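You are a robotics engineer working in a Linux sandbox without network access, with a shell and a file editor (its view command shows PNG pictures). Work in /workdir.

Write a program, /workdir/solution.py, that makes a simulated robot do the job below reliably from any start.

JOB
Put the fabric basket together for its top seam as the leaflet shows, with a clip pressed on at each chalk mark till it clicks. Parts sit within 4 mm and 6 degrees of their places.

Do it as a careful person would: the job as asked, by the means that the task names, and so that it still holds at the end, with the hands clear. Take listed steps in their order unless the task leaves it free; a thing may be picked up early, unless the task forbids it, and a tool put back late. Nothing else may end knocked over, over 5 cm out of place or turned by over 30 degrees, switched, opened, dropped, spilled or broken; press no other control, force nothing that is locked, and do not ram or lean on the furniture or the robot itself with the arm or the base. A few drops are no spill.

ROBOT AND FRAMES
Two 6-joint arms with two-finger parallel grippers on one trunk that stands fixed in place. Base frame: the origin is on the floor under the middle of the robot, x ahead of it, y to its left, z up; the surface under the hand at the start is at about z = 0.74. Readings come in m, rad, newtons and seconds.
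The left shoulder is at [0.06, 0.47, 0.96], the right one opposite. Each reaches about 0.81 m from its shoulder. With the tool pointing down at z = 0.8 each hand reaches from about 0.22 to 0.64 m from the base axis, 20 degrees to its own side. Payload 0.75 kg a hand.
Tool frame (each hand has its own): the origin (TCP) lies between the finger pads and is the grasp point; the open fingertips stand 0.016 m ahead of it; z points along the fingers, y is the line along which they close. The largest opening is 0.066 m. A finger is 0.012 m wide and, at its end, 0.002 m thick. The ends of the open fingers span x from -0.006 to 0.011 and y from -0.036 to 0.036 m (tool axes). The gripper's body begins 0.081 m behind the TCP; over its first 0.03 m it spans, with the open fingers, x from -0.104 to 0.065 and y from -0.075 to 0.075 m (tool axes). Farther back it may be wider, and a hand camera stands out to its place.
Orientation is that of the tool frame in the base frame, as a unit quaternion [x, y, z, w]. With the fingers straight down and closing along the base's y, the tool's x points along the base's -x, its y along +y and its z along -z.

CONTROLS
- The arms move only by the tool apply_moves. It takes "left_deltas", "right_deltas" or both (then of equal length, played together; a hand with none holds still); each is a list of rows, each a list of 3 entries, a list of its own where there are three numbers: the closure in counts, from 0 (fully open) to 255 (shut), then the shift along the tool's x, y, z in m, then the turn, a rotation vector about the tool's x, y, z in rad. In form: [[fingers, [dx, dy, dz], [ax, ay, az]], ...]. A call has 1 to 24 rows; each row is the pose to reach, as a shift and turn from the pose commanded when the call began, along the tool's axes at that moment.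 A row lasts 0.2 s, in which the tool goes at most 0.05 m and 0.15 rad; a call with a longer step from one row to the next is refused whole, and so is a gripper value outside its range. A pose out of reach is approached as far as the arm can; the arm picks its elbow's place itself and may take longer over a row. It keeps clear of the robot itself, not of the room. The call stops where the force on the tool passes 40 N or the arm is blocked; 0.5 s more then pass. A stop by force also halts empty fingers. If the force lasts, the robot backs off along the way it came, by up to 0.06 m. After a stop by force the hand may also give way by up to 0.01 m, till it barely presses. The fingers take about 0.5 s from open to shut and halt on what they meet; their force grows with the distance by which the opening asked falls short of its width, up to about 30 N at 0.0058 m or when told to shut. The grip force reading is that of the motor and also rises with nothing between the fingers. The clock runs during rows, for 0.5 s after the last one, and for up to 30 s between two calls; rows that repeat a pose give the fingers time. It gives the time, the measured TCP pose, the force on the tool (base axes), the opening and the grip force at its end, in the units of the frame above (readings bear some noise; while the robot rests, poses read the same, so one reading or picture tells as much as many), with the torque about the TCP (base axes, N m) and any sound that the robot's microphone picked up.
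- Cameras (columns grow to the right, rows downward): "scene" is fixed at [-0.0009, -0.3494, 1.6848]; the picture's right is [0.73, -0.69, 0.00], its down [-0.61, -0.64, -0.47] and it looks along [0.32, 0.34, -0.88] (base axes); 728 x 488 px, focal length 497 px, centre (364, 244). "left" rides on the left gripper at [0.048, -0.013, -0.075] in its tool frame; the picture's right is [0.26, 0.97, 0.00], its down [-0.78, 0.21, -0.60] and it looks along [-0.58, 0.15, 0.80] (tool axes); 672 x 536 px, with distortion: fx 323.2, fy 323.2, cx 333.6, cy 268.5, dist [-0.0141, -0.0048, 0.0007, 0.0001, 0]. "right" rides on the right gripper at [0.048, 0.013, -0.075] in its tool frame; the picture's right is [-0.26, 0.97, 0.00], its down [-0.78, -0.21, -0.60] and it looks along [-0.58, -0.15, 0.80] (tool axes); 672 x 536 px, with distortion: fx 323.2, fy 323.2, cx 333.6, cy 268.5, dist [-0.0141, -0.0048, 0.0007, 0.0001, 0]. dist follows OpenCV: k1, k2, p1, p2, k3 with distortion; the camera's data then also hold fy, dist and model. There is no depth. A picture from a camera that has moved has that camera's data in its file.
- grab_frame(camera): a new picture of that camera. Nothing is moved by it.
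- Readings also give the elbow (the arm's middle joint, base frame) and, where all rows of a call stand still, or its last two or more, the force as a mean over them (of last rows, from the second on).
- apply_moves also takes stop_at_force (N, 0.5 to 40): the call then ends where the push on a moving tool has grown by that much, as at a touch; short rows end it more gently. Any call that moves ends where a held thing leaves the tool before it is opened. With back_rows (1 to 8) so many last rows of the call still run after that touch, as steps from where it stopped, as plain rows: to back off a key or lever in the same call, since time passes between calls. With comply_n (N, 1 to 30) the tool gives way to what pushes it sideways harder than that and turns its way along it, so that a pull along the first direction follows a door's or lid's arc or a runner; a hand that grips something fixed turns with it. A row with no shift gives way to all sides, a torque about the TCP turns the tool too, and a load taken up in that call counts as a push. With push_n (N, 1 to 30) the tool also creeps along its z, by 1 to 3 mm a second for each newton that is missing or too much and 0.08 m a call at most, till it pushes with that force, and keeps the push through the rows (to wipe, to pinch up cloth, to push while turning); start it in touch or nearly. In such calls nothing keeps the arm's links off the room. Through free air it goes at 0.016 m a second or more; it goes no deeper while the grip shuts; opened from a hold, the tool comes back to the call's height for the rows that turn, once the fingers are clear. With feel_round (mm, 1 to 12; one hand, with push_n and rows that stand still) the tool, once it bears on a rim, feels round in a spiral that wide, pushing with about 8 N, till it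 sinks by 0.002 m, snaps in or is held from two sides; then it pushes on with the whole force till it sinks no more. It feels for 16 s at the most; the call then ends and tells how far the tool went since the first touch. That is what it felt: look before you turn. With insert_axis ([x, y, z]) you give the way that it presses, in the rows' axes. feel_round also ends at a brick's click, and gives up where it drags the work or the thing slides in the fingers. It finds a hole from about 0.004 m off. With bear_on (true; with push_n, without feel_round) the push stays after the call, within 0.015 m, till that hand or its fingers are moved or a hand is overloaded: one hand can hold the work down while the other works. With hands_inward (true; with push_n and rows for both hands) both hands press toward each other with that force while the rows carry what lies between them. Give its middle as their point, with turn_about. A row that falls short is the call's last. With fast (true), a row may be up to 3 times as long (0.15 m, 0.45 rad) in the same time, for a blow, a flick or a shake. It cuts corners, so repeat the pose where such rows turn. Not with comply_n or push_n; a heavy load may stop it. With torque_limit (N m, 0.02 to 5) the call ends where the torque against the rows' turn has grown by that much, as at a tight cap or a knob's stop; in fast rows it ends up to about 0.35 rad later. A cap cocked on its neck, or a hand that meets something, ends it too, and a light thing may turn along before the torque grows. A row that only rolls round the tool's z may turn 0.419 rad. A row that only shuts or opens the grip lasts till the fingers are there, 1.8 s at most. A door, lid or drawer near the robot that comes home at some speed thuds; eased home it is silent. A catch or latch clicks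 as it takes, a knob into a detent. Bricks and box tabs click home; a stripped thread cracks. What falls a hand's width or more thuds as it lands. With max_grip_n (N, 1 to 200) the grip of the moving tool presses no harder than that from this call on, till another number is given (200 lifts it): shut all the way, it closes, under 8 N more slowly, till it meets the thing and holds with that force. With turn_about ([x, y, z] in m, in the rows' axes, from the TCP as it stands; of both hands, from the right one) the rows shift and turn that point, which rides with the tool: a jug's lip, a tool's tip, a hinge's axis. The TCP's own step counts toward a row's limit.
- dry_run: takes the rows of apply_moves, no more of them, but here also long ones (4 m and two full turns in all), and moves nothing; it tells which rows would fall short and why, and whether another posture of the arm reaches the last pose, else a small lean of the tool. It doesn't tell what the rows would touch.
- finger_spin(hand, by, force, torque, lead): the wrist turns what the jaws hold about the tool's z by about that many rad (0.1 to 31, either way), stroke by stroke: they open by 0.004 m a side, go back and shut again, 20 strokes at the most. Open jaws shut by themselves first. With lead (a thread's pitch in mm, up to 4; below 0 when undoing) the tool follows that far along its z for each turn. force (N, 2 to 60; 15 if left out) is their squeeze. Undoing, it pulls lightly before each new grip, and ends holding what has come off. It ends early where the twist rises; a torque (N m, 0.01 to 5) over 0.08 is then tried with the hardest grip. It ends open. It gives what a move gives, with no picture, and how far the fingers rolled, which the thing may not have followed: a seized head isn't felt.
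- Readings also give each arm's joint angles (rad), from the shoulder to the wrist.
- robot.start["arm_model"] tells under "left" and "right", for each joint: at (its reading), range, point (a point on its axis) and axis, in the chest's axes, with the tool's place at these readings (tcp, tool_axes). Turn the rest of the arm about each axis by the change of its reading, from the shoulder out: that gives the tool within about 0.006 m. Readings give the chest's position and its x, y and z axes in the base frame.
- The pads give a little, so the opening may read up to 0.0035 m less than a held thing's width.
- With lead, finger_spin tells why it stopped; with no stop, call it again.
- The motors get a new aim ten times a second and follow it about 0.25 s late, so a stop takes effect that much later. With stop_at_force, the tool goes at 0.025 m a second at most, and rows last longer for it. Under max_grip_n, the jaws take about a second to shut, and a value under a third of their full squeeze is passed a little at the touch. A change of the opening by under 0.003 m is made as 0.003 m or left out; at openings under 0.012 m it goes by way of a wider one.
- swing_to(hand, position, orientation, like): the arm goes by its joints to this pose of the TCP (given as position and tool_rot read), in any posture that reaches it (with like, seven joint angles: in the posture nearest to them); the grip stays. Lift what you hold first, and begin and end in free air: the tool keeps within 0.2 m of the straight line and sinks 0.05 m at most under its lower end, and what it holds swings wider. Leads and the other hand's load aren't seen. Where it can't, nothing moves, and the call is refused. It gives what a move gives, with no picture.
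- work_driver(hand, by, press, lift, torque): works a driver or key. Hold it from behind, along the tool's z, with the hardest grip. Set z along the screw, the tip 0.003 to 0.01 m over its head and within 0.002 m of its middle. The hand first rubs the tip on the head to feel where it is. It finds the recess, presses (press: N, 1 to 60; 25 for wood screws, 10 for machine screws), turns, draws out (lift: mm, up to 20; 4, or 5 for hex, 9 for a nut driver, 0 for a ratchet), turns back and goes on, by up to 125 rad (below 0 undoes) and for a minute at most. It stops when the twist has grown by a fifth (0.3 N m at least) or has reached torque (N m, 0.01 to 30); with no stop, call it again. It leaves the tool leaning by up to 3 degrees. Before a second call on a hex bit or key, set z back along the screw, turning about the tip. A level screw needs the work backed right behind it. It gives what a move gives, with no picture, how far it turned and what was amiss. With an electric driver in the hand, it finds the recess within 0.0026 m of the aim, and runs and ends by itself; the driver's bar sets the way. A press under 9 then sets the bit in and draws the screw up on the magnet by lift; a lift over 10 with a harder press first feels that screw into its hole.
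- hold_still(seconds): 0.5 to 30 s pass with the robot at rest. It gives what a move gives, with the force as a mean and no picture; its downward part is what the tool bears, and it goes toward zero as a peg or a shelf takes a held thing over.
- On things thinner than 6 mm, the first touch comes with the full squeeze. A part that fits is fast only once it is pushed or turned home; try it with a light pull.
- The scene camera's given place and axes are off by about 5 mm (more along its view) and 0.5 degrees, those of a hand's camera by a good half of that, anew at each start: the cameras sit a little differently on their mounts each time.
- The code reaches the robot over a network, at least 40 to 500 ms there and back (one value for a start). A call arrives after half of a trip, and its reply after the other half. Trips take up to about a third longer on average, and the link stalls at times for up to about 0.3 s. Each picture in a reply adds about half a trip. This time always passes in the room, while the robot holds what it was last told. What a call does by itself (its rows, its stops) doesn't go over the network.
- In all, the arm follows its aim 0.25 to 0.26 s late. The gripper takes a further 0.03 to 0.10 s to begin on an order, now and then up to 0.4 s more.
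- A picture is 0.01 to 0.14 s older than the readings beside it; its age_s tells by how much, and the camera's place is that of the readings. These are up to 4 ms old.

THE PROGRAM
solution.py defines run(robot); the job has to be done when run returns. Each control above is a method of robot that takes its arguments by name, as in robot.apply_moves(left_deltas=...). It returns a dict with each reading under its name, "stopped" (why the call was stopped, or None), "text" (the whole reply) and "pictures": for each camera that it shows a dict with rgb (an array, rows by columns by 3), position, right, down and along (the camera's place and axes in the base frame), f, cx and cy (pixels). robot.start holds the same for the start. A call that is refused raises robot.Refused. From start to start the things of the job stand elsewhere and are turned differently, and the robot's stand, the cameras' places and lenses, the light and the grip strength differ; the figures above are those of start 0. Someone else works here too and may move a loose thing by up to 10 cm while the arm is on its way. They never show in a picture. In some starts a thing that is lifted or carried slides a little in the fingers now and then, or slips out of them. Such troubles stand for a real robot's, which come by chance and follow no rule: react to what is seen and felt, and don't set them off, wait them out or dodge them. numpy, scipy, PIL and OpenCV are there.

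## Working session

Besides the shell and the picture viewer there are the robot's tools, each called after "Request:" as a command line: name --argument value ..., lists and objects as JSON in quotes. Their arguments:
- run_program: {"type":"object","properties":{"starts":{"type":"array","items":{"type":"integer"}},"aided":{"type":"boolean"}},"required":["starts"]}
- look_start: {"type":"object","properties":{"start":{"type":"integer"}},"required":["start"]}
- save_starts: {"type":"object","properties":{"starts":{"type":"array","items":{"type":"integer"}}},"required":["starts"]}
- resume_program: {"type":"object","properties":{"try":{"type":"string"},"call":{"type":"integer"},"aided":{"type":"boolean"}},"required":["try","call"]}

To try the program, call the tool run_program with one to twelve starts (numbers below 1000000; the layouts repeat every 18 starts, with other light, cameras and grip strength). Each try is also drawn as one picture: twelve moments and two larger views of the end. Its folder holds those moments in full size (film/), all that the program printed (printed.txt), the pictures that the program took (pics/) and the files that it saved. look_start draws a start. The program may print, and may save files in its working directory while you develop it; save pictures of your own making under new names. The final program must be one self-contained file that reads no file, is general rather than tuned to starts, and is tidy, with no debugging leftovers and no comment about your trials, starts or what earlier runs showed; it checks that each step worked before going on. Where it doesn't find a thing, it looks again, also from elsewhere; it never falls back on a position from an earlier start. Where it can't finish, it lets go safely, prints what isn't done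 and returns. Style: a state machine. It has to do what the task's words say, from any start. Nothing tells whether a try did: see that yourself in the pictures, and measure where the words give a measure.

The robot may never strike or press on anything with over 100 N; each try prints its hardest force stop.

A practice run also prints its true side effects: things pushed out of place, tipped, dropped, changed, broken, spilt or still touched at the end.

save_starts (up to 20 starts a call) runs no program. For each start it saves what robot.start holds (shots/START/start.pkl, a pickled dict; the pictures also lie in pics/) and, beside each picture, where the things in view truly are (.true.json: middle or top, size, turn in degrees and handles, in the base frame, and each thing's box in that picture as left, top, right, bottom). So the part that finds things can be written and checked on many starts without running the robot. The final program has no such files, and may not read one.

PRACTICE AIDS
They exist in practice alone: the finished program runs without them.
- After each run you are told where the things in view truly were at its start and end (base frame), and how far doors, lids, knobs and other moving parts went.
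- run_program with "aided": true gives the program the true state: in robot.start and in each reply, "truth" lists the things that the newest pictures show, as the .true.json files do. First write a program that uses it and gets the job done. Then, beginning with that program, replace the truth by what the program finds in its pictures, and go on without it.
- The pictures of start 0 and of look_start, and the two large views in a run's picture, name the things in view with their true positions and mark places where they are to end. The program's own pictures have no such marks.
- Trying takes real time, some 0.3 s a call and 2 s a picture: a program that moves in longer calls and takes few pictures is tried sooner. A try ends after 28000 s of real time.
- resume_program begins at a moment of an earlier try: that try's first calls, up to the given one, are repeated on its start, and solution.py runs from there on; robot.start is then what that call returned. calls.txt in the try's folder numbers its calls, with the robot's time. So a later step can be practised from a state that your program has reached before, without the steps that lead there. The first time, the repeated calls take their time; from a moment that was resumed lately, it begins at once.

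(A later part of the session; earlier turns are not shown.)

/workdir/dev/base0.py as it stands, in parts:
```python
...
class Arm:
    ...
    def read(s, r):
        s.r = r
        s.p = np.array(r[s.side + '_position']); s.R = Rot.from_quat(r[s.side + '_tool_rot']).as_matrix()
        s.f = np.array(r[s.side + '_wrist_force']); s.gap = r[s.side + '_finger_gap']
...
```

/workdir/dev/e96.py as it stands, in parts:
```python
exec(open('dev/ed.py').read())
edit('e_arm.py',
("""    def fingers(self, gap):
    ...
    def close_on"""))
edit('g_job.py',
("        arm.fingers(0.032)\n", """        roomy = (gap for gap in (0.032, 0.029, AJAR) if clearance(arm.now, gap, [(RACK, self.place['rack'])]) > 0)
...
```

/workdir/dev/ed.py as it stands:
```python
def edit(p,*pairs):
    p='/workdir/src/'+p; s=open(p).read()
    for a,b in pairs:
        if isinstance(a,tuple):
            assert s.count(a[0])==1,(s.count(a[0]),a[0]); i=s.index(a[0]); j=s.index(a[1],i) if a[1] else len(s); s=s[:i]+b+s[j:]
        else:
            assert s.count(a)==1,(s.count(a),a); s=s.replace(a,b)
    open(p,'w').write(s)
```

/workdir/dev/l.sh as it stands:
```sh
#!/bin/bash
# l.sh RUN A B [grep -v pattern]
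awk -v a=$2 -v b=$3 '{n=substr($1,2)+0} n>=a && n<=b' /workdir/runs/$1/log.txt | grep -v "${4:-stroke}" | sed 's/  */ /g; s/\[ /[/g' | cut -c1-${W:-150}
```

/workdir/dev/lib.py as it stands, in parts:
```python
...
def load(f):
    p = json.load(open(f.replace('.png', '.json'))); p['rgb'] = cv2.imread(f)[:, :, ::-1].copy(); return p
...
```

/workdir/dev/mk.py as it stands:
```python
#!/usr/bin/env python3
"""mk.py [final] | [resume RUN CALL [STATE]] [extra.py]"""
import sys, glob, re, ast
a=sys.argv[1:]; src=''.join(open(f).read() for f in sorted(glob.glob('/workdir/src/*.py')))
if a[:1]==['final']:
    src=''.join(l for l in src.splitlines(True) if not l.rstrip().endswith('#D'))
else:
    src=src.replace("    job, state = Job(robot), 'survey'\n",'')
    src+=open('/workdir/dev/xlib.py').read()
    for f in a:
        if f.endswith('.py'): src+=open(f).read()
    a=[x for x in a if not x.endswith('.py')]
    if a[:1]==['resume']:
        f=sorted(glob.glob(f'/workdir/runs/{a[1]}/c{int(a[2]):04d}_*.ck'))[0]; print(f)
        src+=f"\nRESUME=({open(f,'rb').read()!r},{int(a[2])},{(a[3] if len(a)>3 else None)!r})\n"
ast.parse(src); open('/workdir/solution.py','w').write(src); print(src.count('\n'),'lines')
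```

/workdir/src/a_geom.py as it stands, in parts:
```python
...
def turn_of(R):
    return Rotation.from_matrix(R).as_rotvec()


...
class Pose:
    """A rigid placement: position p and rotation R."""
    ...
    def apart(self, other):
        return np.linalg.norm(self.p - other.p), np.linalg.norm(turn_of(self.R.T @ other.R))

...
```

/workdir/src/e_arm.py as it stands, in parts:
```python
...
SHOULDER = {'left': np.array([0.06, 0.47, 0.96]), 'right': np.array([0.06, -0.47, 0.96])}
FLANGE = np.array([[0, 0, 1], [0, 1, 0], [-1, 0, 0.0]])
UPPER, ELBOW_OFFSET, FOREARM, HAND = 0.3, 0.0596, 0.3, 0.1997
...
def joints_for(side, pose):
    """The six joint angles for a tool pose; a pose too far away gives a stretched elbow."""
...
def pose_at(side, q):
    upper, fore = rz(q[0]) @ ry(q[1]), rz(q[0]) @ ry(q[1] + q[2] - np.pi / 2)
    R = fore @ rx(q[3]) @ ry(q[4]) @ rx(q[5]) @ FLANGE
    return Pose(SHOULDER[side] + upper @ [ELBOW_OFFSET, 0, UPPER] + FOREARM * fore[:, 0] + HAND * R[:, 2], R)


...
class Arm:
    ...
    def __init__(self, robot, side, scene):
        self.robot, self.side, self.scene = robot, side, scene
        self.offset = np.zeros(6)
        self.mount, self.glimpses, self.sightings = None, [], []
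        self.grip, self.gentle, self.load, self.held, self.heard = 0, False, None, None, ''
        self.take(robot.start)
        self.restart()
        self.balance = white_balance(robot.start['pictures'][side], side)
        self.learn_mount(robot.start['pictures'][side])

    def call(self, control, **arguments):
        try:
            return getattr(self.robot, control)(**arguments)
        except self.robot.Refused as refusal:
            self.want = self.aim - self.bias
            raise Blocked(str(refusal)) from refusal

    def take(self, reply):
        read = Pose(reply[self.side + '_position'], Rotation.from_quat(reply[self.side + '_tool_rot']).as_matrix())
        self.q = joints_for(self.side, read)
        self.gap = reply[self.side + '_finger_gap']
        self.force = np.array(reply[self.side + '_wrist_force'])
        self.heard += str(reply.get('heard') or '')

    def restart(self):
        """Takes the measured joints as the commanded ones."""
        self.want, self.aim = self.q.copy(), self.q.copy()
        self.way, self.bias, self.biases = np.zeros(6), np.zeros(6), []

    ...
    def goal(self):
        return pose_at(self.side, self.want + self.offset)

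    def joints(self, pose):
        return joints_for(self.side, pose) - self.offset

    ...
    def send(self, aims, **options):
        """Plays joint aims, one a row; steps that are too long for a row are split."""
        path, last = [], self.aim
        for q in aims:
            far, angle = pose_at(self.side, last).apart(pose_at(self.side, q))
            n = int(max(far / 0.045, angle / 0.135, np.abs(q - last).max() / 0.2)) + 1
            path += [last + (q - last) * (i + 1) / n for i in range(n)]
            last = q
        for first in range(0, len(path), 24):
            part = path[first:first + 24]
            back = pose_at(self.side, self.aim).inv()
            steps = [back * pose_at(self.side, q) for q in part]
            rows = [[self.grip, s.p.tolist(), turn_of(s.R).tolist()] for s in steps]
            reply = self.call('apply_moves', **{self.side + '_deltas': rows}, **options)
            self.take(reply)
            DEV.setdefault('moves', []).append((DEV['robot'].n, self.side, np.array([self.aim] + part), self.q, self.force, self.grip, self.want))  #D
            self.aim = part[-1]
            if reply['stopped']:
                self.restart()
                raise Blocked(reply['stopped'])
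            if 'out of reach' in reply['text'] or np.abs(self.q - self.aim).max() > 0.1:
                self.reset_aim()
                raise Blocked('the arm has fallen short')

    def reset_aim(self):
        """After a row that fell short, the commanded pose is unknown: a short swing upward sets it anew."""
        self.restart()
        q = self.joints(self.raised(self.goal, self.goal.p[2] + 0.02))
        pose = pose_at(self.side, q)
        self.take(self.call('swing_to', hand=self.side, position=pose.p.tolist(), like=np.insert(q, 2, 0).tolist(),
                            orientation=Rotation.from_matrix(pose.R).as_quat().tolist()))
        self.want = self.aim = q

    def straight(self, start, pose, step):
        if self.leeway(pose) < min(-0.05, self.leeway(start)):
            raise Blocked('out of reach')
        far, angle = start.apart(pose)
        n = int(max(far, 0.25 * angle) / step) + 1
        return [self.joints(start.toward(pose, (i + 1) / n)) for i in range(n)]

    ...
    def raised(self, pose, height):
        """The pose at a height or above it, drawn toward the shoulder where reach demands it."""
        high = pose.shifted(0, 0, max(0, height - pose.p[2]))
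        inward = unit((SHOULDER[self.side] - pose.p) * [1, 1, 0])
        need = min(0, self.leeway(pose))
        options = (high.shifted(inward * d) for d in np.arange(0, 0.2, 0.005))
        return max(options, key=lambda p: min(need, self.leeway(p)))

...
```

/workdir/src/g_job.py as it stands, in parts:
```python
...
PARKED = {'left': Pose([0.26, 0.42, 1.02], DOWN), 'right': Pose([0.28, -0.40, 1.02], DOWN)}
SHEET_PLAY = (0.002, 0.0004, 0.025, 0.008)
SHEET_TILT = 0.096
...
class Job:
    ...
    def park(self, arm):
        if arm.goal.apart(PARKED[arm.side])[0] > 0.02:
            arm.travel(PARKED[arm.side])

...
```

```bash
cd /workdir && python3 dev/mont.py -c 2 -s 0.65 runs/047_start4166/d0377_over.jpg runs/047_start4166/d0379_basket.jpg; W=150 dev/l.sh 047_start4166 379 400 'stroke\|mount\|TRUE';  W=150 dev/l.sh 047_start4019 50 80 'mount\|TRUE' | grep -B7 -A9 SETBACK
```

```text
[379] in hand 0.87 38 [0.04 -0.18 -0.02] rot [-0.05 -0.01 0.03] tilt 0 true 0 [1. -9. -1.]
[379] basket 0.39 12 [5.77 0.46 -0.07] rot [-0.01 0. 0.31]
[379] SETBACK in press_clip: the basket is not where it was
[379] STATE recover t=775
[380] STATE find_basket t=778
[382] locate shell 0 0.97 204 [476.51 -463.78 739.62] yaw -1.5 lean [-0.08 0.54]
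[382] STATE press_clip t=780
[384] in hand 0.87 41 [0.07 -0.17 -0.02] rot [-0.11 -0.01 0.02] tilt 0 true 0 [0. -9. -1.]
[384] basket 0.64 75 [3.62 1.4 0.51] rot [0.01 -0.58 -0.12]
[384] marks -2.2500000000000298
[384] miss [1.79 -3.16 42.37] rot [-0.09 0.7 0.49]
[388] in hand 0.87 30 [0.01 -0.1 -0.02] rot [-0.04 -0.01 0.01] tilt 1 true 1 [1. -9. -0.]
[388] basket 0.63 66 [-1.49 0.5 0. ] rot [-0.05 -0.03 0.34]
[388] marks 0.500000000000056
[388] miss [-1.07 -0.07 22.85] rot [0.13 -0.62 -0.31]
[389] sink [0.52 0.38 1.1 ] [-2.01 -4.55 3.65] [0.5 0.5 3. ]
[390] down [1.41 0.08 2.58] [-1.8 -0.5 9.4]
[391] ## None snap
[391] press 14 [1.19 -0.72 1.06] [-1.3 -0.1 21.7] snap
[394] STATE take_clip t=801
[400] match [('on its side', -129, 0, 0.88), ('on its side', -129, 0, 0.88), ('on a leg', 144, 0, 0.74), ('on a leg', 144, 0, 0.74), ('on a leg', -35,
[400] clip on its side [303.61 -418.01 740. ] yaw -129.0 lean [0. -0.] 0.88 [-8.78 -0.47 0. ]
[400] grip [-13.62 0. 18.4 ] rot [155.88 -0. 90. ] 30 60
[55] STATE take_insert t=106
[57] locate pad 0 1.00 167 [422.35 354.07 751.01] yaw 91.2 lean [-0.36 0.03]
[59] locate pad 1 1.00 165 [422.19 353.23 751.21] yaw 91.4 lean [-0.24 -0.16]
[62] before 0.99 122 [-1.23 -0.22 -0.17] rot [-0.08 -0.09 0.02]
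[63] stroke [0.26 -1.79 0.98] [4.24 9.13 6.69]
[64] stroke [-0. -0.71 0.23] [-5.43 0.91 -6.38]
[65] grasp [0. 0. 30.] rot [-177.27 0. -31.26] [0.72 0.2 -1.8 ] rot [-0.21 -0.29 0.25] 0.0
[66] SETBACK in take_insert: the grip has missed
[66] STATE recover t=126
[67] STATE take_insert t=128
[70] locate pad 0 0.99 160 [430.25 299.99 750.29] yaw 90.6 lean [-0.63 -0.19]
[72] locate pad 1 1.00 164 [429.5 299.85 750.67] yaw 90.4 lean [-0.44 -0.26]
[75] before 0.98 124 [-1.81 -0.62 0.31] rot [-0.09 -0.27 -0.01]
[76] stroke [-0.25 -2.22 1.57] [-0.62 6.39 3.04]
[77] stroke [-0.05 -1.53 1.29] [3.87 -1.02 6.02]
[78] stroke [-0.12 -1.42 1.15] [6.37 5.85 15.95]
[79] stroke [-0.42 0.67 1.26] [2.63 -2.02 2.98]
```

View /workdir/v/a.png

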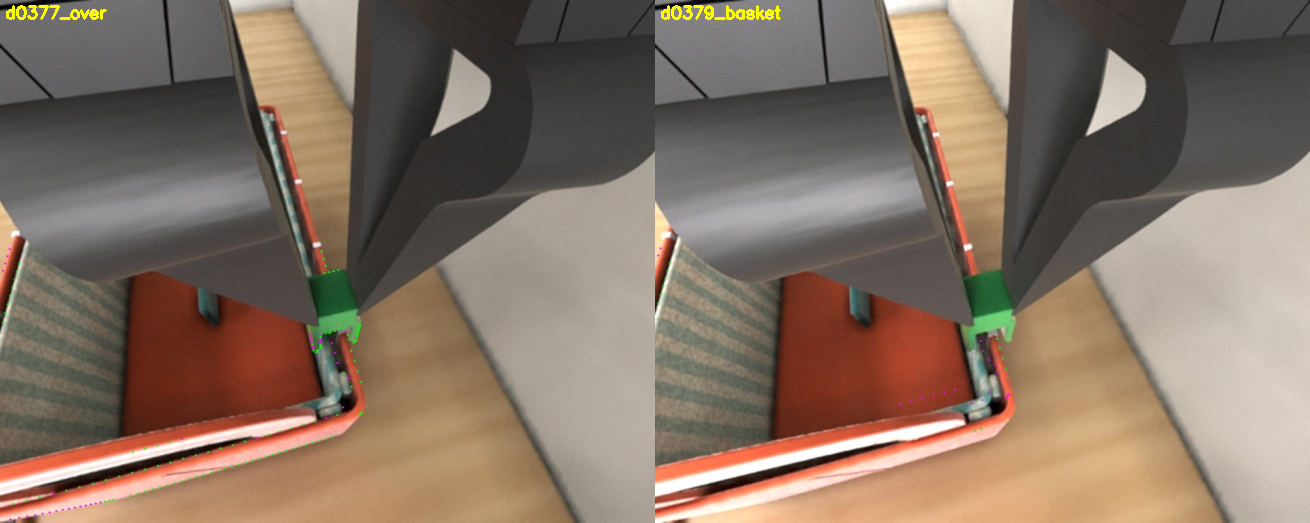

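```bash
cd /workdir && python3 - <<'EOF'
exec(open('dev/lib.py').read())
import pickle
np.set_printoptions(precision=3,suppress=True,linewidth=200)
s=pickle.load(open('shots/4142/start.pkl','rb'))
for side in ('left','right'):
    T=Pose(s[side+'_position'],Rotation.from_quat(s[side+'_tool_rot']).as_matrix()); q=joints_for(side,T)
    print(side,q,s[side+'_joint angles'])
    ax=np.delete(np.array(s['arm_model'][side]['axis']),2,0)
    mine=np.array([turn_of(pose_at(side,q+1e-4*e).R@pose_at(side,q).R.T)/1e-4 for e in np.eye(6)])
    print((ax*mine).sum(1))
EOF
grep -l "fallen short" runs/04[0-7]_*/log.txt
```

```text
left [-1.027  1.018  0.196  0.     1.951 -1.021] [1.026, 1.018, 0.0, 0.195, 0.002, 1.951, 1.021]
[-1.  1.  1. -1.  1. -1.]
right [ 0.291  0.065  1.657 -0.002  1.435  0.289] [0.29, 0.065, 0.0, 1.656, -0.002, 1.436, 0.288]
[1. 1. 1. 1. 1. 1.]
runs/043_start1167/log.txt
runs/047_start4142/log.txt
```

```bash
cd /workdir && cat > dev/e97.py <<'EOF'
exec(open('dev/ed.py').read())
edit('e_arm.py',
("FLANGE = np.array", "SENSE = {'left': np.array([-1, 1, 1, -1, 1, -1]), 'right': np.ones(6)}  # the robot's sign for each joint\nFLANGE = np.array"),
("""                self.reset_aim()
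""", """                self.restart()
                self.swing(self.raised(self.goal, self.goal.p[2] + 0.02))
"""),
(("    def reset_aim(self):", "    def straight(self"), '''    def swing(self, pose):
        """Goes to a pose by the joints. This also sets the commanded pose anew, and bends the elbow the usual way."""
        self.restart()
        q = self.joints(pose)
        read = pose_at(self.side, q)
        self.take(self.call('swing_to', hand=self.side, position=read.p.tolist(),
                            orientation=Rotation.from_matrix(read.R).as_quat().tolist(),
                            like=np.insert(q * SENSE[self.side], 2, 0).tolist()))
        self.want = self.aim = q

'''))
edit('g_job.py',
("""        if arm.goal.apart(PARKED[arm.side])[0] > 0.02:
""", """        if arm.q[2] < STRETCHED:
            arm.swing(PARKED[arm.side])
        elif arm.goal.apart(PARKED[arm.side])[0] > 0.02:
"""),
("SHEET_PLAY = (", "STRETCHED = 0.38  # rad; with the elbow straighter than this, a straight move may bend it the wrong way\nSHEET_PLAY = ("))
EOF
python3 dev/e97.py && python3 dev/mk.py && python3 dev/names.py; python3 -c "print([s%18 for s in (4142,5004,5025,5047,5068,5087,5107,5127,5146,5165,5184,5205)])"
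```

```text
2255 lines
attr? shot __dict__ 2213
unused run
unused __mul__
unused __call__
unused __getattr__
[2, 0, 3, 7, 10, 11, 13, 15, 16, 17, 0, 3]
```

Request:
run_program --starts '[4142,5004,5025,5047,5068,5087,5107,5127,5146,5165,5189,5208]' --aided true

```text
start 4142: the program ran to its end; ended at 1215 s after 612 calls; force stops 0; side effects: none; picture: runs/049_start4142/film.png
truly, at the start (base frame, m): basket shell middle [0.48, 0.038, 0.79], turned -73.0 degrees; striped lining middle [0.566, 0.418, 0.796], turned 138.0 degrees; base pad middle [0.379, 0.324, 0.765], turned -88.0 degrees; long stiffener middle [0.573, -0.198, 0.794], turned -90.0 degrees; short stiffener middle [0.572, -0.35, 0.777], turned -90.0 degrees; basket handle middle [0.469, -0.188, 0.8], turned -90.0 degrees; long stiffener middle [0.523, -0.198, 0.794], turned -90.0 degrees; short stiffener middle [0.522, -0.35, 0.777], turned -90.0 degrees; basket handle middle [0.469, -0.332, 0.8], turned -90.0 degrees; binding clip middle [0.38, -0.143, 0.764], turned -95.0 degrees; binding clip middle [0.409, -0.23, 0.769], turned -90.0 degrees; binding clip middle [0.409, -0.29, 0.769], turned -90.0 degrees; binding clip middle [0.375, -0.361, 0.764], turned 151.0 degrees; binding clip middle [0.322, -0.127, 0.764], turned 158.0 degrees; binding clip middle [0.319, -0.228, 0.764], turned -168.0 degrees; binding clip middle [0.292, -0.294, 0.749], turned -92.0 degrees
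truly, at the end (base frame, m): basket shell middle [0.444, -0.515, 0.79], turned -1.0 degrees; striped lining middle [0.444, -0.515, 0.792], turned 180.0 degrees; base pad middle [0.443, -0.514, 0.765], turned 179.0 degrees; long stiffener middle [0.444, -0.58, 0.79], turned 180.0 degrees; short stiffener middle [0.354, -0.513, 0.773], turned -91.0 degrees; basket handle middle [0.355, -0.513, 0.854], turned -90.0 degrees; long stiffener middle [0.445, -0.449, 0.79], turned -1.0 degrees; basket handle middle [0.535, -0.514, 0.854], turned -91.0 degrees; binding clip middle [0.466, -0.45, 0.838], turned 179.0 degrees; binding clip middle [0.382, -0.449, 0.838], turned 179.0 degrees; binding clip middle [0.464, -0.58, 0.838], turned 180.0 degrees; binding clip middle [0.422, -0.58, 0.838], turned 179.0 degrees; binding clip middle [0.507, -0.45, 0.838], turned 179.0 degrees; binding clip middle [0.424, -0.449, 0.838], turned 180.0 degrees; binding clip middle [0.506, -0.58, 0.838], turned 179.0 degrees; binding clip middle [0.38, -0.579, 0.838], turned 179.0 degrees
Setback in survey: the arm has fallen short

start 5004: the program ran to its end; ended at 1202 s after 584 calls; force stops 0; side effects: none; picture: runs/049_start5004/film.png
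truly, at the start (base frame, m): basket shell middle [0.435, 0.065, 0.79], turned -92.0 degrees; striped lining middle [0.47, 0.367, 0.796], turned -99.0 degrees; base pad middle [0.322, 0.39, 0.765], turned -99.0 degrees; long stiffener middle [0.523, -0.148, 0.794], turned -90.0 degrees; short stiffener middle [0.522, -0.3, 0.777], turned -90.0 degrees; basket handle middle [0.419, -0.138, 0.8], turned -90.0 degrees; long stiffener middle [0.473, -0.148, 0.794], turned -90.0 degrees; short stiffener middle [0.472, -0.3, 0.777], turned -90.0 degrees; basket handle middle [0.419, -0.282, 0.8], turned -90.0 degrees; binding clip middle [0.325, 0.012, 0.749], turned -173.0 degrees; binding clip middle [0.335, -0.157, 0.764], turned 87.0 degrees; binding clip middle [0.359, -0.24, 0.769], turned -90.0 degrees; binding clip middle [0.367, -0.354, 0.764], turned 47.0 degrees; binding clip middle [0.245, -0.09, 0.756], turned -21.0 degrees; binding clip middle [0.25, -0.223, 0.756], turned 94.0 degrees; binding clip middle [0.279, -0.244, 0.764], turned -5.0 degrees
truly, at the end (base frame, m): basket shell middle [0.454, -0.471, 0.79], turned 179.0 degrees; striped lining middle [0.454, -0.471, 0.792], turned 179.0 degrees; base pad middle [0.452, -0.472, 0.765], turned 179.0 degrees; long stiffener middle [0.453, -0.535, 0.79], turned 179.0 degrees; short stiffener middle [0.364, -0.469, 0.773], turned -91.0 degrees; basket handle middle [0.364, -0.469, 0.854], turned -91.0 degrees; long stiffener middle [0.455, -0.406, 0.79], turned -1.0 degrees; basket handle middle [0.545, -0.473, 0.854], turned -91.0 degrees; binding clip middle [0.518, -0.407, 0.838], turned 178.0 degrees; binding clip middle [0.434, -0.405, 0.838], turned -2.0 degrees; binding clip middle [0.473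, -0.536, 0.838], turned 179.0 degrees; binding clip middle [0.476, -0.406, 0.838], turned 179.0 degrees; binding clip middle [0.393, -0.404, 0.838], turned 179.0 degrees; binding clip middle [0.515, -0.537, 0.838], turned 179.0 degrees; binding clip middle [0.431, -0.535, 0.838], turned 178.0 degrees; basket parts board middle [0.397, 0.378, 0.744], turned -99.0 degrees

start 5025: the program ran to its end; ended at 1178 s after 585 calls; force stops 0; side effects: none; picture: runs/049_start5025/film.png
truly, at the start (base frame, m): basket shell middle [0.44, 0.083, 0.79], turned -84.0 degrees; striped lining middle [0.49, 0.365, 0.796], turned -94.0 degrees; base pad middle [0.301, 0.312, 0.765], turned -103.0 degrees; long stiffener middle [0.523, -0.148, 0.794], turned -90.0 degrees; short stiffener middle [0.522, -0.3, 0.777], turned -90.0 degrees; basket handle middle [0.419, -0.138, 0.8], turned -90.0 degrees; long stiffener middle [0.473, -0.148, 0.794], turned -90.0 degrees; short stiffener middle [0.472, -0.3, 0.777], turned -90.0 degrees; basket handle middle [0.419, -0.282, 0.8], turned -90.0 degrees; binding clip middle [0.433, -0.039, 0.747], turned -86.0 degrees; binding clip middle [0.376, -0.163, 0.764], turned 92.0 degrees; binding clip middle [0.359, -0.24, 0.769], turned -90.0 degrees; binding clip middle [0.393, -0.305, 0.764], turned -20.0 degrees; binding clip middle [0.296, -0.015, 0.747], turned 164.0 degrees; binding clip middle [0.325, -0.196, 0.764], turned 14.0 degrees; binding clip middle [0.279, -0.213, 0.764], turned -127.0 degrees
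truly, at the end (base frame, m): basket shell middle [0.456, -0.469, 0.79], turned 178.0 degrees; striped lining middle [0.456, -0.469, 0.792], turned 178.0 degrees; base pad middle [0.457, -0.47, 0.765], turned 178.0 degrees; long stiffener middle [0.454, -0.534, 0.79], turned 177.0 degrees; short stiffener middle [0.366, -0.464, 0.773], turned -93.0 degrees; basket handle middle [0.366, -0.465, 0.854], turned -93.0 degrees; long stiffener middle [0.458, -0.404, 0.79], turned -2.0 degrees; basket handle middle [0.547, -0.473, 0.854], turned -92.0 degrees; binding clip middle [0.48, -0.405, 0.838], turned 177.0 degrees; binding clip middle [0.438, -0.403, 0.838], turned -3.0 degrees; binding clip middle [0.474, -0.535, 0.838], turned 177.0 degrees; binding clip middle [0.39, -0.531, 0.838], turned -2.0 degrees; binding clip middle [0.522, -0.407, 0.838], turned -2.0 degrees; binding clip middle [0.516, -0.537, 0.838], turned -2.0 degrees; binding clip middle [0.396, -0.401, 0.838], turned -2.0 degrees; binding clip middle [0.432, -0.533, 0.838], turned 177.0 degrees

start 5047: the program ran to its end; ended at 1050 s after 534 calls; force stops 0; side effects: none; picture: runs/049_start5047/film.png
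truly, at the start (base frame, m): basket shell middle [0.428, 0.07, 0.79], turned -85.0 degrees; striped lining middle [0.475, 0.358, 0.796], turned -97.0 degrees; base pad middle [0.326, 0.375, 0.765], turned -97.0 degrees; long stiffener middle [0.523, -0.148, 0.794], turned -90.0 degrees; short stiffener middle [0.522, -0.3, 0.777], turned -90.0 degrees; basket handle middle [0.419, -0.138, 0.8], turned -90.0 degrees; long stiffener middle [0.473, -0.148, 0.794], turned -90.0 degrees; short stiffener middle [0.472, -0.3, 0.777], turned -90.0 degrees; basket handle middle [0.419, -0.282, 0.8], turned -90.0 degrees; binding clip middle [0.359, -0.12, 0.769], turned -90.0 degrees; binding clip middle [0.338, -0.159, 0.764], turned -159.0 degrees; binding clip middle [0.359, -0.24, 0.769], turned -90.0 degrees; binding clip middle [0.327, -0.346, 0.764], turned -47.0 degrees; binding clip middle [0.299, -0.12, 0.769], turned -90.0 degrees; binding clip middle [0.277, -0.205, 0.764], turned 118.0 degrees; binding clip middle [0.299, -0.24, 0.769], turned -90.0 degrees
truly, at the end (base frame, m): basket shell middle [0.476, -0.469, 0.79], turned 1.0 degrees; striped lining middle [0.476, -0.469, 0.792], turned 1.0 degrees; base pad middle [0.476, -0.468, 0.765], turned -180.0 degrees; long stiffener middle [0.478, -0.534, 0.79], turned -179.0 degrees; short stiffener middle [0.386, -0.47, 0.773], turned -89.0 degrees; basket handle middle [0.385, -0.47, 0.854], turned -89.0 degrees; long stiffener middle [0.476, -0.404, 0.79], turned 1.0 degrees; basket handle middle [0.565, -0.468, 0.854], turned -89.0 degrees; binding clip middle [0.496, -0.404, 0.838], turned 0.0 degrees; binding clip middle [0.454, -0.404, 0.838], turned -180.0 degrees; binding clip middle [0.498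, -0.534, 0.838], turned -179.0 degrees; binding clip middle [0.456, -0.534, 0.838], turned 180.0 degrees; binding clip middle [0.538, -0.403, 0.838], turned 1.0 degrees; binding clip middle [0.412, -0.405, 0.838], turned 1.0 degrees; binding clip middle [0.54, -0.533, 0.838], turned -180.0 degrees; binding clip middle [0.414, -0.535, 0.838], turned 0.0 degrees

start 5068: the program ran to its end; ended at 1153 s after 527 calls; force stops 0; side effects: none; picture: runs/049_start5068/film.png
truly, at the start (base frame, m): basket shell middle [0.45, 0.068, 0.79], turned -91.0 degrees; striped lining middle [0.532, 0.357, 0.796], turned -90.0 degrees; base pad middle [0.382, 0.355, 0.765], turned -90.0 degrees; long stiffener middle [0.573, -0.148, 0.794], turned -90.0 degrees; short stiffener middle [0.572, -0.3, 0.777], turned -90.0 degrees; basket handle middle [0.469, -0.138, 0.8], turned -90.0 degrees; long stiffener middle [0.523, -0.148, 0.794], turned -90.0 degrees; short stiffener middle [0.522, -0.3, 0.777], turned -90.0 degrees; basket handle middle [0.469, -0.282, 0.8], turned -90.0 degrees; binding clip middle [0.443, -0.105, 0.764], turned -166.0 degrees; binding clip middle [0.433, -0.154, 0.764], turned 112.0 degrees; binding clip middle [0.409, -0.24, 0.769], turned -90.0 degrees; binding clip middle [0.395, -0.345, 0.764], turned 13.0 degrees; binding clip middle [0.344, -0.072, 0.764], turned 3.0 degrees; binding clip middle [0.285, -0.149, 0.756], turned 101.0 degrees; binding clip middle [0.291, -0.276, 0.756], turned -72.0 degrees
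truly, at the end (base frame, m): basket shell middle [0.454, -0.473, 0.79], turned 179.0 degrees; striped lining middle [0.454, -0.473, 0.792], turned 179.0 degrees; base pad middle [0.453, -0.475, 0.765], turned 179.0 degrees; long stiffener middle [0.453, -0.538, 0.79], turned -1.0 degrees; short stiffener middle [0.364, -0.472, 0.773], turned -91.0 degrees; basket handle middle [0.362, -0.471, 0.854], turned -91.0 degrees; long stiffener middle [0.456, -0.408, 0.79], turned 179.0 degrees; basket handle middle [0.544, -0.475, 0.854], turned -91.0 degrees; binding clip middle [0.476, -0.409, 0.838], turned 179.0 degrees; binding clip middle [0.392, -0.407, 0.838], turned 179.0 degrees; binding clip middle [0.473, -0.539, 0.838], turned 179.0 degrees; binding clip middle [0.39, -0.537, 0.838], turned -2.0 degrees; binding clip middle [0.518, -0.41, 0.838], turned 178.0 degrees; binding clip middle [0.434, -0.408, 0.838], turned -2.0 degrees; binding clip middle [0.515, -0.54, 0.838], turned 179.0 degrees; binding clip middle [0.432, -0.538, 0.838], turned -1.0 degrees

start 5087: the program ran to its end; ended at 1078 s after 585 calls; force stops 0; side effects: none; picture: runs/049_start5087/film.png
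truly, at the start (base frame, m): basket shell middle [0.435, 0.081, 0.79], turned -88.0 degrees; striped lining middle [0.471, 0.411, 0.796], turned -95.0 degrees; base pad middle [0.319, 0.368, 0.765], turned -90.0 degrees; long stiffener middle [0.523, -0.148, 0.794], turned -90.0 degrees; short stiffener middle [0.522, -0.3, 0.777], turned -90.0 degrees; basket handle middle [0.419, -0.138, 0.8], turned -90.0 degrees; long stiffener middle [0.473, -0.148, 0.794], turned -90.0 degrees; short stiffener middle [0.472, -0.3, 0.777], turned -90.0 degrees; basket handle middle [0.419, -0.282, 0.8], turned -90.0 degrees; binding clip middle [0.393, -0.052, 0.756], turned -82.0 degrees; binding clip middle [0.334, -0.207, 0.764], turned 109.0 degrees; binding clip middle [0.359, -0.24, 0.769], turned -90.0 degrees; binding clip middle [0.314, -0.275, 0.764], turned -136.0 degrees; binding clip middle [0.268, -0.043, 0.756], turned 0.0 degrees; binding clip middle [0.283, -0.175, 0.764], turned 117.0 degrees; binding clip middle [0.278, -0.237, 0.764], turned 10.0 degrees
truly, at the end (base frame, m): basket shell middle [0.454, -0.466, 0.79], turned -1.0 degrees; striped lining middle [0.454, -0.466, 0.792], turned -1.0 degrees; base pad middle [0.454, -0.466, 0.765], turned -1.0 degrees; long stiffener middle [0.454, -0.531, 0.79], turned 179.0 degrees; basket handle middle [0.363, -0.464, 0.854], turned -91.0 degrees; long stiffener middle [0.455, -0.401, 0.79], turned -1.0 degrees; basket handle middle [0.544, -0.467, 0.854], turned -91.0 degrees; binding clip middle [0.476, -0.402, 0.838], turned 179.0 degrees; binding clip middle [0.516, -0.532, 0.838], turned -1.0 degrees; binding clip middle [0.433, -0.531, 0.838], turned 180.0 degrees; binding clip middle [0.391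, -0.531, 0.838], turned 179.0 degrees; binding clip middle [0.518, -0.402, 0.838], turned -1.0 degrees; binding clip middle [0.434, -0.401, 0.838], turned 179.0 degrees; binding clip middle [0.392, -0.401, 0.838], turned 0.0 degrees; binding clip middle [0.474, -0.532, 0.838], turned -1.0 degrees; basket parts board middle [0.395, 0.368, 0.744], turned -90.0 degrees
Setback in take_insert: the grip has missed
Setback in lower_sheet: it does not go in
Setback in lower_sheet: it does not go in

start 5107: the program ran to its end; ended at 1382 s after 623 calls; force stops 0; side effects: none; picture: runs/049_start5107/film.png
truly, at the start (base frame, m): basket shell middle [0.445, 0.053, 0.79], turned -98.0 degrees; striped lining middle [0.557, 0.411, 0.796], turned 9.0 degrees; base pad middle [0.373, 0.385, 0.765], turned -96.0 degrees; long stiffener middle [0.573, -0.198, 0.794], turned -90.0 degrees; short stiffener middle [0.572, -0.35, 0.777], turned -90.0 degrees; basket handle middle [0.469, -0.188, 0.8], turned -90.0 degrees; long stiffener middle [0.523, -0.198, 0.794], turned -90.0 degrees; short stiffener middle [0.522, -0.35, 0.777], turned -90.0 degrees; basket handle middle [0.469, -0.332, 0.8], turned -90.0 degrees; binding clip middle [0.372, -0.136, 0.764], turned 142.0 degrees; binding clip middle [0.436, -0.202, 0.764], turned -77.0 degrees; binding clip middle [0.409, -0.29, 0.769], turned -90.0 degrees; binding clip middle [0.349, -0.443, 0.747], turned -76.0 degrees; binding clip middle [0.328, -0.127, 0.764], turned -141.0 degrees; binding clip middle [0.325, -0.242, 0.764], turned 32.0 degrees; binding clip middle [0.288, -0.312, 0.749], turned -86.0 degrees
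truly, at the end (base frame, m): basket shell middle [0.453, -0.523, 0.79], turned 177.0 degrees; striped lining middle [0.452, -0.523, 0.792], turned 177.0 degrees; base pad middle [0.451, -0.522, 0.765], turned -3.0 degrees; long stiffener middle [0.448, -0.588, 0.79], turned 177.0 degrees; short stiffener middle [0.362, -0.517, 0.773], turned -93.0 degrees; basket handle middle [0.362, -0.517, 0.854], turned -93.0 degrees; long stiffener middle [0.456, -0.458, 0.79], turned -3.0 degrees; basket handle middle [0.541, -0.527, 0.854], turned -93.0 degrees; binding clip middle [0.477, -0.459, 0.838], turned -3.0 degrees; binding clip middle [0.435, -0.457, 0.838], turned 176.0 degrees; binding clip middle [0.47, -0.589, 0.838], turned -3.0 degrees; binding clip middle [0.386, -0.584, 0.838], turned 177.0 degrees; binding clip middle [0.519, -0.461, 0.838], turned 175.0 degrees; binding clip middle [0.393, -0.454, 0.838], turned -4.0 degrees; binding clip middle [0.512, -0.591, 0.838], turned 176.0 degrees; binding clip middle [0.428, -0.587, 0.838], turned 176.0 degrees
Setback in press_clip: the clip has not clicked

start 5127: the program ran to its end; ended at 1343 s after 631 calls; force stops 0; side effects: none; picture: runs/049_start5127/film.png
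truly, at the start (base frame, m): basket shell middle [0.437, 0.062, 0.79], turned -99.0 degrees; striped lining middle [0.485, 0.391, 0.796], turned -91.0 degrees; base pad middle [0.317, 0.342, 0.765], turned 108.0 degrees; long stiffener middle [0.523, -0.148, 0.794], turned -90.0 degrees; short stiffener middle [0.522, -0.3, 0.777], turned -90.0 degrees; basket handle middle [0.419, -0.138, 0.8], turned -90.0 degrees; long stiffener middle [0.473, -0.148, 0.794], turned -90.0 degrees; short stiffener middle [0.472, -0.3, 0.777], turned -90.0 degrees; basket handle middle [0.419, -0.282, 0.8], turned -90.0 degrees; binding clip middle [0.347, -0.031, 0.756], turned 130.0 degrees; binding clip middle [0.342, -0.139, 0.764], turned 77.0 degrees; binding clip middle [0.359, -0.24, 0.769], turned -90.0 degrees; binding clip middle [0.392, -0.294, 0.764], turned -153.0 degrees; binding clip middle [0.238, -0.062, 0.756], turned 3.0 degrees; binding clip middle [0.236, -0.134, 0.756], turned 114.0 degrees; binding clip middle [0.283, -0.183, 0.764], turned -125.0 degrees
truly, at the end (base frame, m): basket shell middle [0.459, -0.474, 0.79], turned 179.0 degrees; striped lining middle [0.459, -0.474, 0.792], turned -1.0 degrees; base pad middle [0.458, -0.475, 0.765], turned 179.0 degrees; long stiffener middle [0.457, -0.54, 0.79], turned 179.0 degrees; short stiffener middle [0.369, -0.474, 0.773], turned -91.0 degrees; basket handle middle [0.37, -0.473, 0.854], turned -91.0 degrees; long stiffener middle [0.46, -0.41, 0.79], turned -1.0 degrees; basket handle middle [0.55, -0.476, 0.854], turned -91.0 degrees; binding clip middle [0.481, -0.41, 0.838], turned 179.0 degrees; binding clip middle [0.397, -0.409, 0.838], turned 179.0 degrees; binding clip middle [0.479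, -0.54, 0.838], turned 179.0 degrees; binding clip middle [0.395, -0.539, 0.838], turned 179.0 degrees; binding clip middle [0.523, -0.41, 0.838], turned -1.0 degrees; binding clip middle [0.439, -0.409, 0.838], turned 179.0 degrees; binding clip middle [0.521, -0.54, 0.838], turned 179.0 degrees; binding clip middle [0.437, -0.539, 0.838], turned 178.0 degrees

start 5146: the program ran to its end; ended at 1466 s after 648 calls; force stops 0; side effects: none; picture: runs/049_start5146/film.png
truly, at the start (base frame, m): basket shell middle [0.485, 0.013, 0.79], turned -77.0 degrees; striped lining middle [0.531, 0.32, 0.796], turned -90.0 degrees; base pad middle [0.366, 0.41, 0.765], turned -67.0 degrees; long stiffener middle [0.573, -0.198, 0.794], turned -90.0 degrees; short stiffener middle [0.572, -0.35, 0.777], turned -90.0 degrees; basket handle middle [0.469, -0.188, 0.8], turned -90.0 degrees; long stiffener middle [0.523, -0.198, 0.794], turned -90.0 degrees; short stiffener middle [0.522, -0.35, 0.777], turned -90.0 degrees; basket handle middle [0.469, -0.332, 0.8], turned -90.0 degrees; binding clip middle [0.431, -0.179, 0.764], turned 59.0 degrees; binding clip middle [0.379, -0.242, 0.764], turned 93.0 degrees; binding clip middle [0.409, -0.29, 0.769], turned -90.0 degrees; binding clip middle [0.409, -0.35, 0.769], turned -90.0 degrees; binding clip middle [0.304, -0.037, 0.749], turned -170.0 degrees; binding clip middle [0.324, -0.259, 0.764], turned 151.0 degrees; binding clip middle [0.316, -0.326, 0.764], turned 172.0 degrees
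truly, at the end (base frame, m): basket shell middle [0.453, -0.516, 0.79], turned -1.0 degrees; striped lining middle [0.452, -0.516, 0.792], turned -1.0 degrees; base pad middle [0.451, -0.516, 0.765], turned 179.0 degrees; long stiffener middle [0.451, -0.581, 0.79], turned 179.0 degrees; short stiffener middle [0.362, -0.513, 0.773], turned -91.0 degrees; basket handle middle [0.363, -0.513, 0.854], turned -91.0 degrees; long stiffener middle [0.453, -0.45, 0.79], turned -1.0 degrees; basket handle middle [0.543, -0.517, 0.854], turned -91.0 degrees; binding clip middle [0.475, -0.451, 0.838], turned 179.0 degrees; binding clip middle [0.391, -0.449, 0.838], turned -1.0 degrees; binding clip middle [0.472, -0.581, 0.838], turned -2.0 degrees; binding clip middle [0.388, -0.58, 0.838], turned -2.0 degrees; binding clip middle [0.517, -0.452, 0.838], turned 178.0 degrees; binding clip middle [0.433, -0.45, 0.838], turned -1.0 degrees; binding clip middle [0.514, -0.582, 0.838], turned -2.0 degrees; binding clip middle [0.43, -0.58, 0.838], turned -1.0 degrees

start 5165: the program ran to its end; ended at 1192 s after 607 calls; force stops 0; side effects: none; picture: runs/049_start5165/film.png
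truly, at the start (base frame, m): basket shell middle [0.485, 0.047, 0.79], turned -86.0 degrees; striped lining middle [0.562, 0.321, 0.796], turned -86.0 degrees; base pad middle [0.381, 0.315, 0.765], turned -88.0 degrees; long stiffener middle [0.573, -0.198, 0.794], turned -90.0 degrees; short stiffener middle [0.572, -0.35, 0.777], turned -90.0 degrees; basket handle middle [0.469, -0.188, 0.8], turned -90.0 degrees; long stiffener middle [0.523, -0.198, 0.794], turned -90.0 degrees; short stiffener middle [0.522, -0.35, 0.777], turned -90.0 degrees; basket handle middle [0.469, -0.332, 0.8], turned -90.0 degrees; binding clip middle [0.423, -0.09, 0.756], turned -5.0 degrees; binding clip middle [0.409, -0.23, 0.769], turned -90.0 degrees; binding clip middle [0.409, -0.29, 0.769], turned -90.0 degrees; binding clip middle [0.409, -0.35, 0.769], turned -90.0 degrees; binding clip middle [0.332, -0.121, 0.764], turned -142.0 degrees; binding clip middle [0.39, -0.161, 0.764], turned 41.0 degrees; binding clip middle [0.286, -0.263, 0.747], turned 120.0 degrees
truly, at the end (base frame, m): basket shell middle [0.445, -0.52, 0.79], turned -2.0 degrees; striped lining middle [0.445, -0.52, 0.792], turned -2.0 degrees; base pad middle [0.447, -0.519, 0.765], turned -2.0 degrees; long stiffener middle [0.444, -0.585, 0.79], turned 178.0 degrees; basket handle middle [0.354, -0.517, 0.854], turned -92.0 degrees; long stiffener middle [0.448, -0.455, 0.79], turned -2.0 degrees; basket handle middle [0.534, -0.522, 0.854], turned -92.0 degrees; binding clip middle [0.51, -0.457, 0.838], turned 179.0 degrees; binding clip middle [0.506, -0.587, 0.838], turned -2.0 degrees; binding clip middle [0.464, -0.586, 0.838], turned 179.0 degrees; binding clip middle [0.38,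 -0.583, 0.838], turned -2.0 degrees; binding clip middle [0.468, -0.456, 0.838], turned -2.0 degrees; binding clip middle [0.426, -0.454, 0.838], turned -2.0 degrees; binding clip middle [0.384, -0.453, 0.838], turned 178.0 degrees; binding clip middle [0.422, -0.584, 0.838], turned -2.0 degrees; basket parts board middle [0.457, 0.318, 0.744], turned -88.0 degrees
Setback in take_clip: there is no room to take this clip

start 5189: the program ran to its end; ended at 1212 s after 636 calls; force stops 0; side effects: none; picture: runs/049_start5189/film.png
truly, at the start (base frame, m): basket shell middle [0.488, 0.072, 0.79], turned -96.0 degrees; striped lining middle [0.579, 0.353, 0.796], turned -70.0 degrees; base pad middle [0.415, 0.352, 0.765], turned -89.0 degrees; long stiffener middle [0.623, -0.148, 0.794], turned -90.0 degrees; short stiffener middle [0.622, -0.3, 0.777], turned -90.0 degrees; basket handle middle [0.519, -0.138, 0.8], turned -90.0 degrees; long stiffener middle [0.573, -0.148, 0.794], turned -90.0 degrees; short stiffener middle [0.572, -0.3, 0.777], turned -90.0 degrees; basket handle middle [0.519, -0.282, 0.8], turned -90.0 degrees; binding clip middle [0.419, -0.041, 0.749], turned -8.0 degrees; binding clip middle [0.415, -0.158, 0.764], turned 161.0 degrees; binding clip middle [0.459, -0.24, 0.769], turned -90.0 degrees; binding clip middle [0.4, -0.346, 0.764], turned 162.0 degrees; binding clip middle [0.344, -0.044, 0.756], turned -108.0 degrees; binding clip middle [0.339, -0.182, 0.756], turned 92.0 degrees; binding clip middle [0.38, -0.206, 0.764], turned -1.0 degrees
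truly, at the end (base frame, m): basket shell middle [0.438, -0.469, 0.79], turned -179.0 degrees; striped lining middle [0.438, -0.469, 0.792], turned -179.0 degrees; base pad middle [0.438, -0.469, 0.765], turned -179.0 degrees; long stiffener middle [0.438, -0.534, 0.79], turned 1.0 degrees; short stiffener middle [0.348, -0.47, 0.773], turned -89.0 degrees; basket handle middle [0.347, -0.47, 0.854], turned 91.0 degrees; long stiffener middle [0.438, -0.404, 0.79], turned 1.0 degrees; basket handle middle [0.527, -0.467, 0.854], turned -89.0 degrees; binding clip middle [0.458, -0.404, 0.838], turned 0.0 degrees; binding clip middle [0.416, -0.405, 0.838], turned -179.0 degrees; binding clip middle [0.46, -0.534, 0.838], turned -180.0 degrees; binding clip middle [0.376, -0.536, 0.838], turned -179.0 degrees; binding clip middle [0.5, -0.403, 0.838], turned -180.0 degrees; binding clip middle [0.374, -0.405, 0.838], turned 1.0 degrees; binding clip middle [0.502, -0.534, 0.838], turned -180.0 degrees; binding clip middle [0.418, -0.535, 0.838], turned -180.0 degrees
Setback in press_clip: it does not go in

start 5208: the program ran to its end; ended at 1411 s after 636 calls; force stops 0; side effects: none; picture: runs/049_start5208/film.png
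truly, at the start (base frame, m): basket shell middle [0.507, 0.08, 0.79], turned -90.0 degrees; striped lining middle [0.582, 0.353, 0.796], turned -88.0 degrees; base pad middle [0.415, 0.32, 0.765], turned -88.0 degrees; long stiffener middle [0.623, -0.148, 0.794], turned -90.0 degrees; short stiffener middle [0.622, -0.3, 0.777], turned -90.0 degrees; basket handle middle [0.519, -0.138, 0.8], turned -90.0 degrees; long stiffener middle [0.573, -0.148, 0.794], turned -90.0 degrees; short stiffener middle [0.572, -0.3, 0.777], turned -90.0 degrees; basket handle middle [0.519, -0.282, 0.8], turned -90.0 degrees; binding clip middle [0.48, -0.132, 0.764], turned -97.0 degrees; binding clip middle [0.459, -0.24, 0.769], turned -90.0 degrees; binding clip middle [0.436, -0.31, 0.764], turned 20.0 degrees; binding clip middle [0.43, -0.019, 0.748], turned 3.0 degrees; binding clip middle [0.343, -0.172, 0.749], turned -60.0 degrees; binding clip middle [0.366, -0.219, 0.764], turned 135.0 degrees; binding clip middle [0.34, -0.281, 0.756], turned 42.0 degrees
truly, at the end (base frame, m): basket shell middle [0.44, -0.469, 0.79], turned 178.0 degrees; striped lining middle [0.44, -0.469, 0.792], turned 178.0 degrees; base pad middle [0.439, -0.468, 0.765], turned -2.0 degrees; long stiffener middle [0.437, -0.535, 0.79], turned -2.0 degrees; basket handle middle [0.351, -0.467, 0.854], turned 88.0 degrees; long stiffener middle [0.442, -0.404, 0.79], turned -2.0 degrees; basket handle middle [0.529, -0.471, 0.854], turned -92.0 degrees; binding clip middle [0.504, -0.406, 0.838], turned 179.0 degrees; binding clip middle [0.421, -0.404, 0.838], turned -1.0 degrees; binding clip middle [0.459, -0.535, 0.838], turned -2.0 degrees; binding clip middle [0.375, -0.533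, 0.838], turned 178.0 degrees; binding clip middle [0.462, -0.405, 0.838], turned -2.0 degrees; binding clip middle [0.379, -0.402, 0.838], turned 179.0 degrees; binding clip middle [0.501, -0.536, 0.838], turned 179.0 degrees; binding clip middle [0.417, -0.534, 0.838], turned -2.0 degrees; basket parts board middle [0.508, 0.351, 0.744], turned -88.0 degrees
```

```bash
cd /workdir && W=150 dev/l.sh 049_start4142 0 12 | cut -c1-200 | head -40
```

```text
[0] mount left [-4.97 0.64 2.99]
[0] mount right [1.33 -0.83 0.93]
[0] STATE survey t=0
[3] mount right [1.33 -0.83 0.92]
[3] locate rack 0 0.76 250 [452.7 -277.28 743.57] yaw -2.5 lean [1.37 2.12]
[5] mount right [1.33 -0.83 0.93]
[5] locate rack 1 0.77 248 [452.71 -276.09 741.27] yaw -2.5 lean [1.75 2.16]
[5] learn [466.23 -260.32 740.13] yaw -2.7 lean [0.09 0.1 ] [0. 0.45 -0. 0.72 -3. 0.01]
[7] mount right [1.33 -0.83 0.94]
[7] locate rack 0 0.67 197 [471.4 -260.78 739.08] yaw -2.6 lean [0.39 -0.03]
[7] learn [464.33 -260.73 739.61] yaw -0.6 lean [0.23 0.03] [0. -0.4 1.06 0.72 -3.19 -2.03]
[10] mount right [1.33 -0.82 0.93]
[10] locate rack 0 0.63 225 [463.71 -257.46 739.68] yaw -0.6 lean [-0.15 0.28]
[10] learn [463.74 -256.6 739.72] yaw -0.0 lean [-0. 0.21] [0. -0.33 0.91 0.86 -3.04 -2.66]
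[12] mount right [1.33 -0.83 0.93]
[12] locate rack 0 0.88 241 [460.48 -257.67 741.57] yaw 0.1 lean [-0.03 -0.07]
[12] learn [459.24 -258.83 740.78] yaw 0.0 lean [0.12 0.03] [0. -0.39 0.99 0.93 -2.88 -2.67]
```

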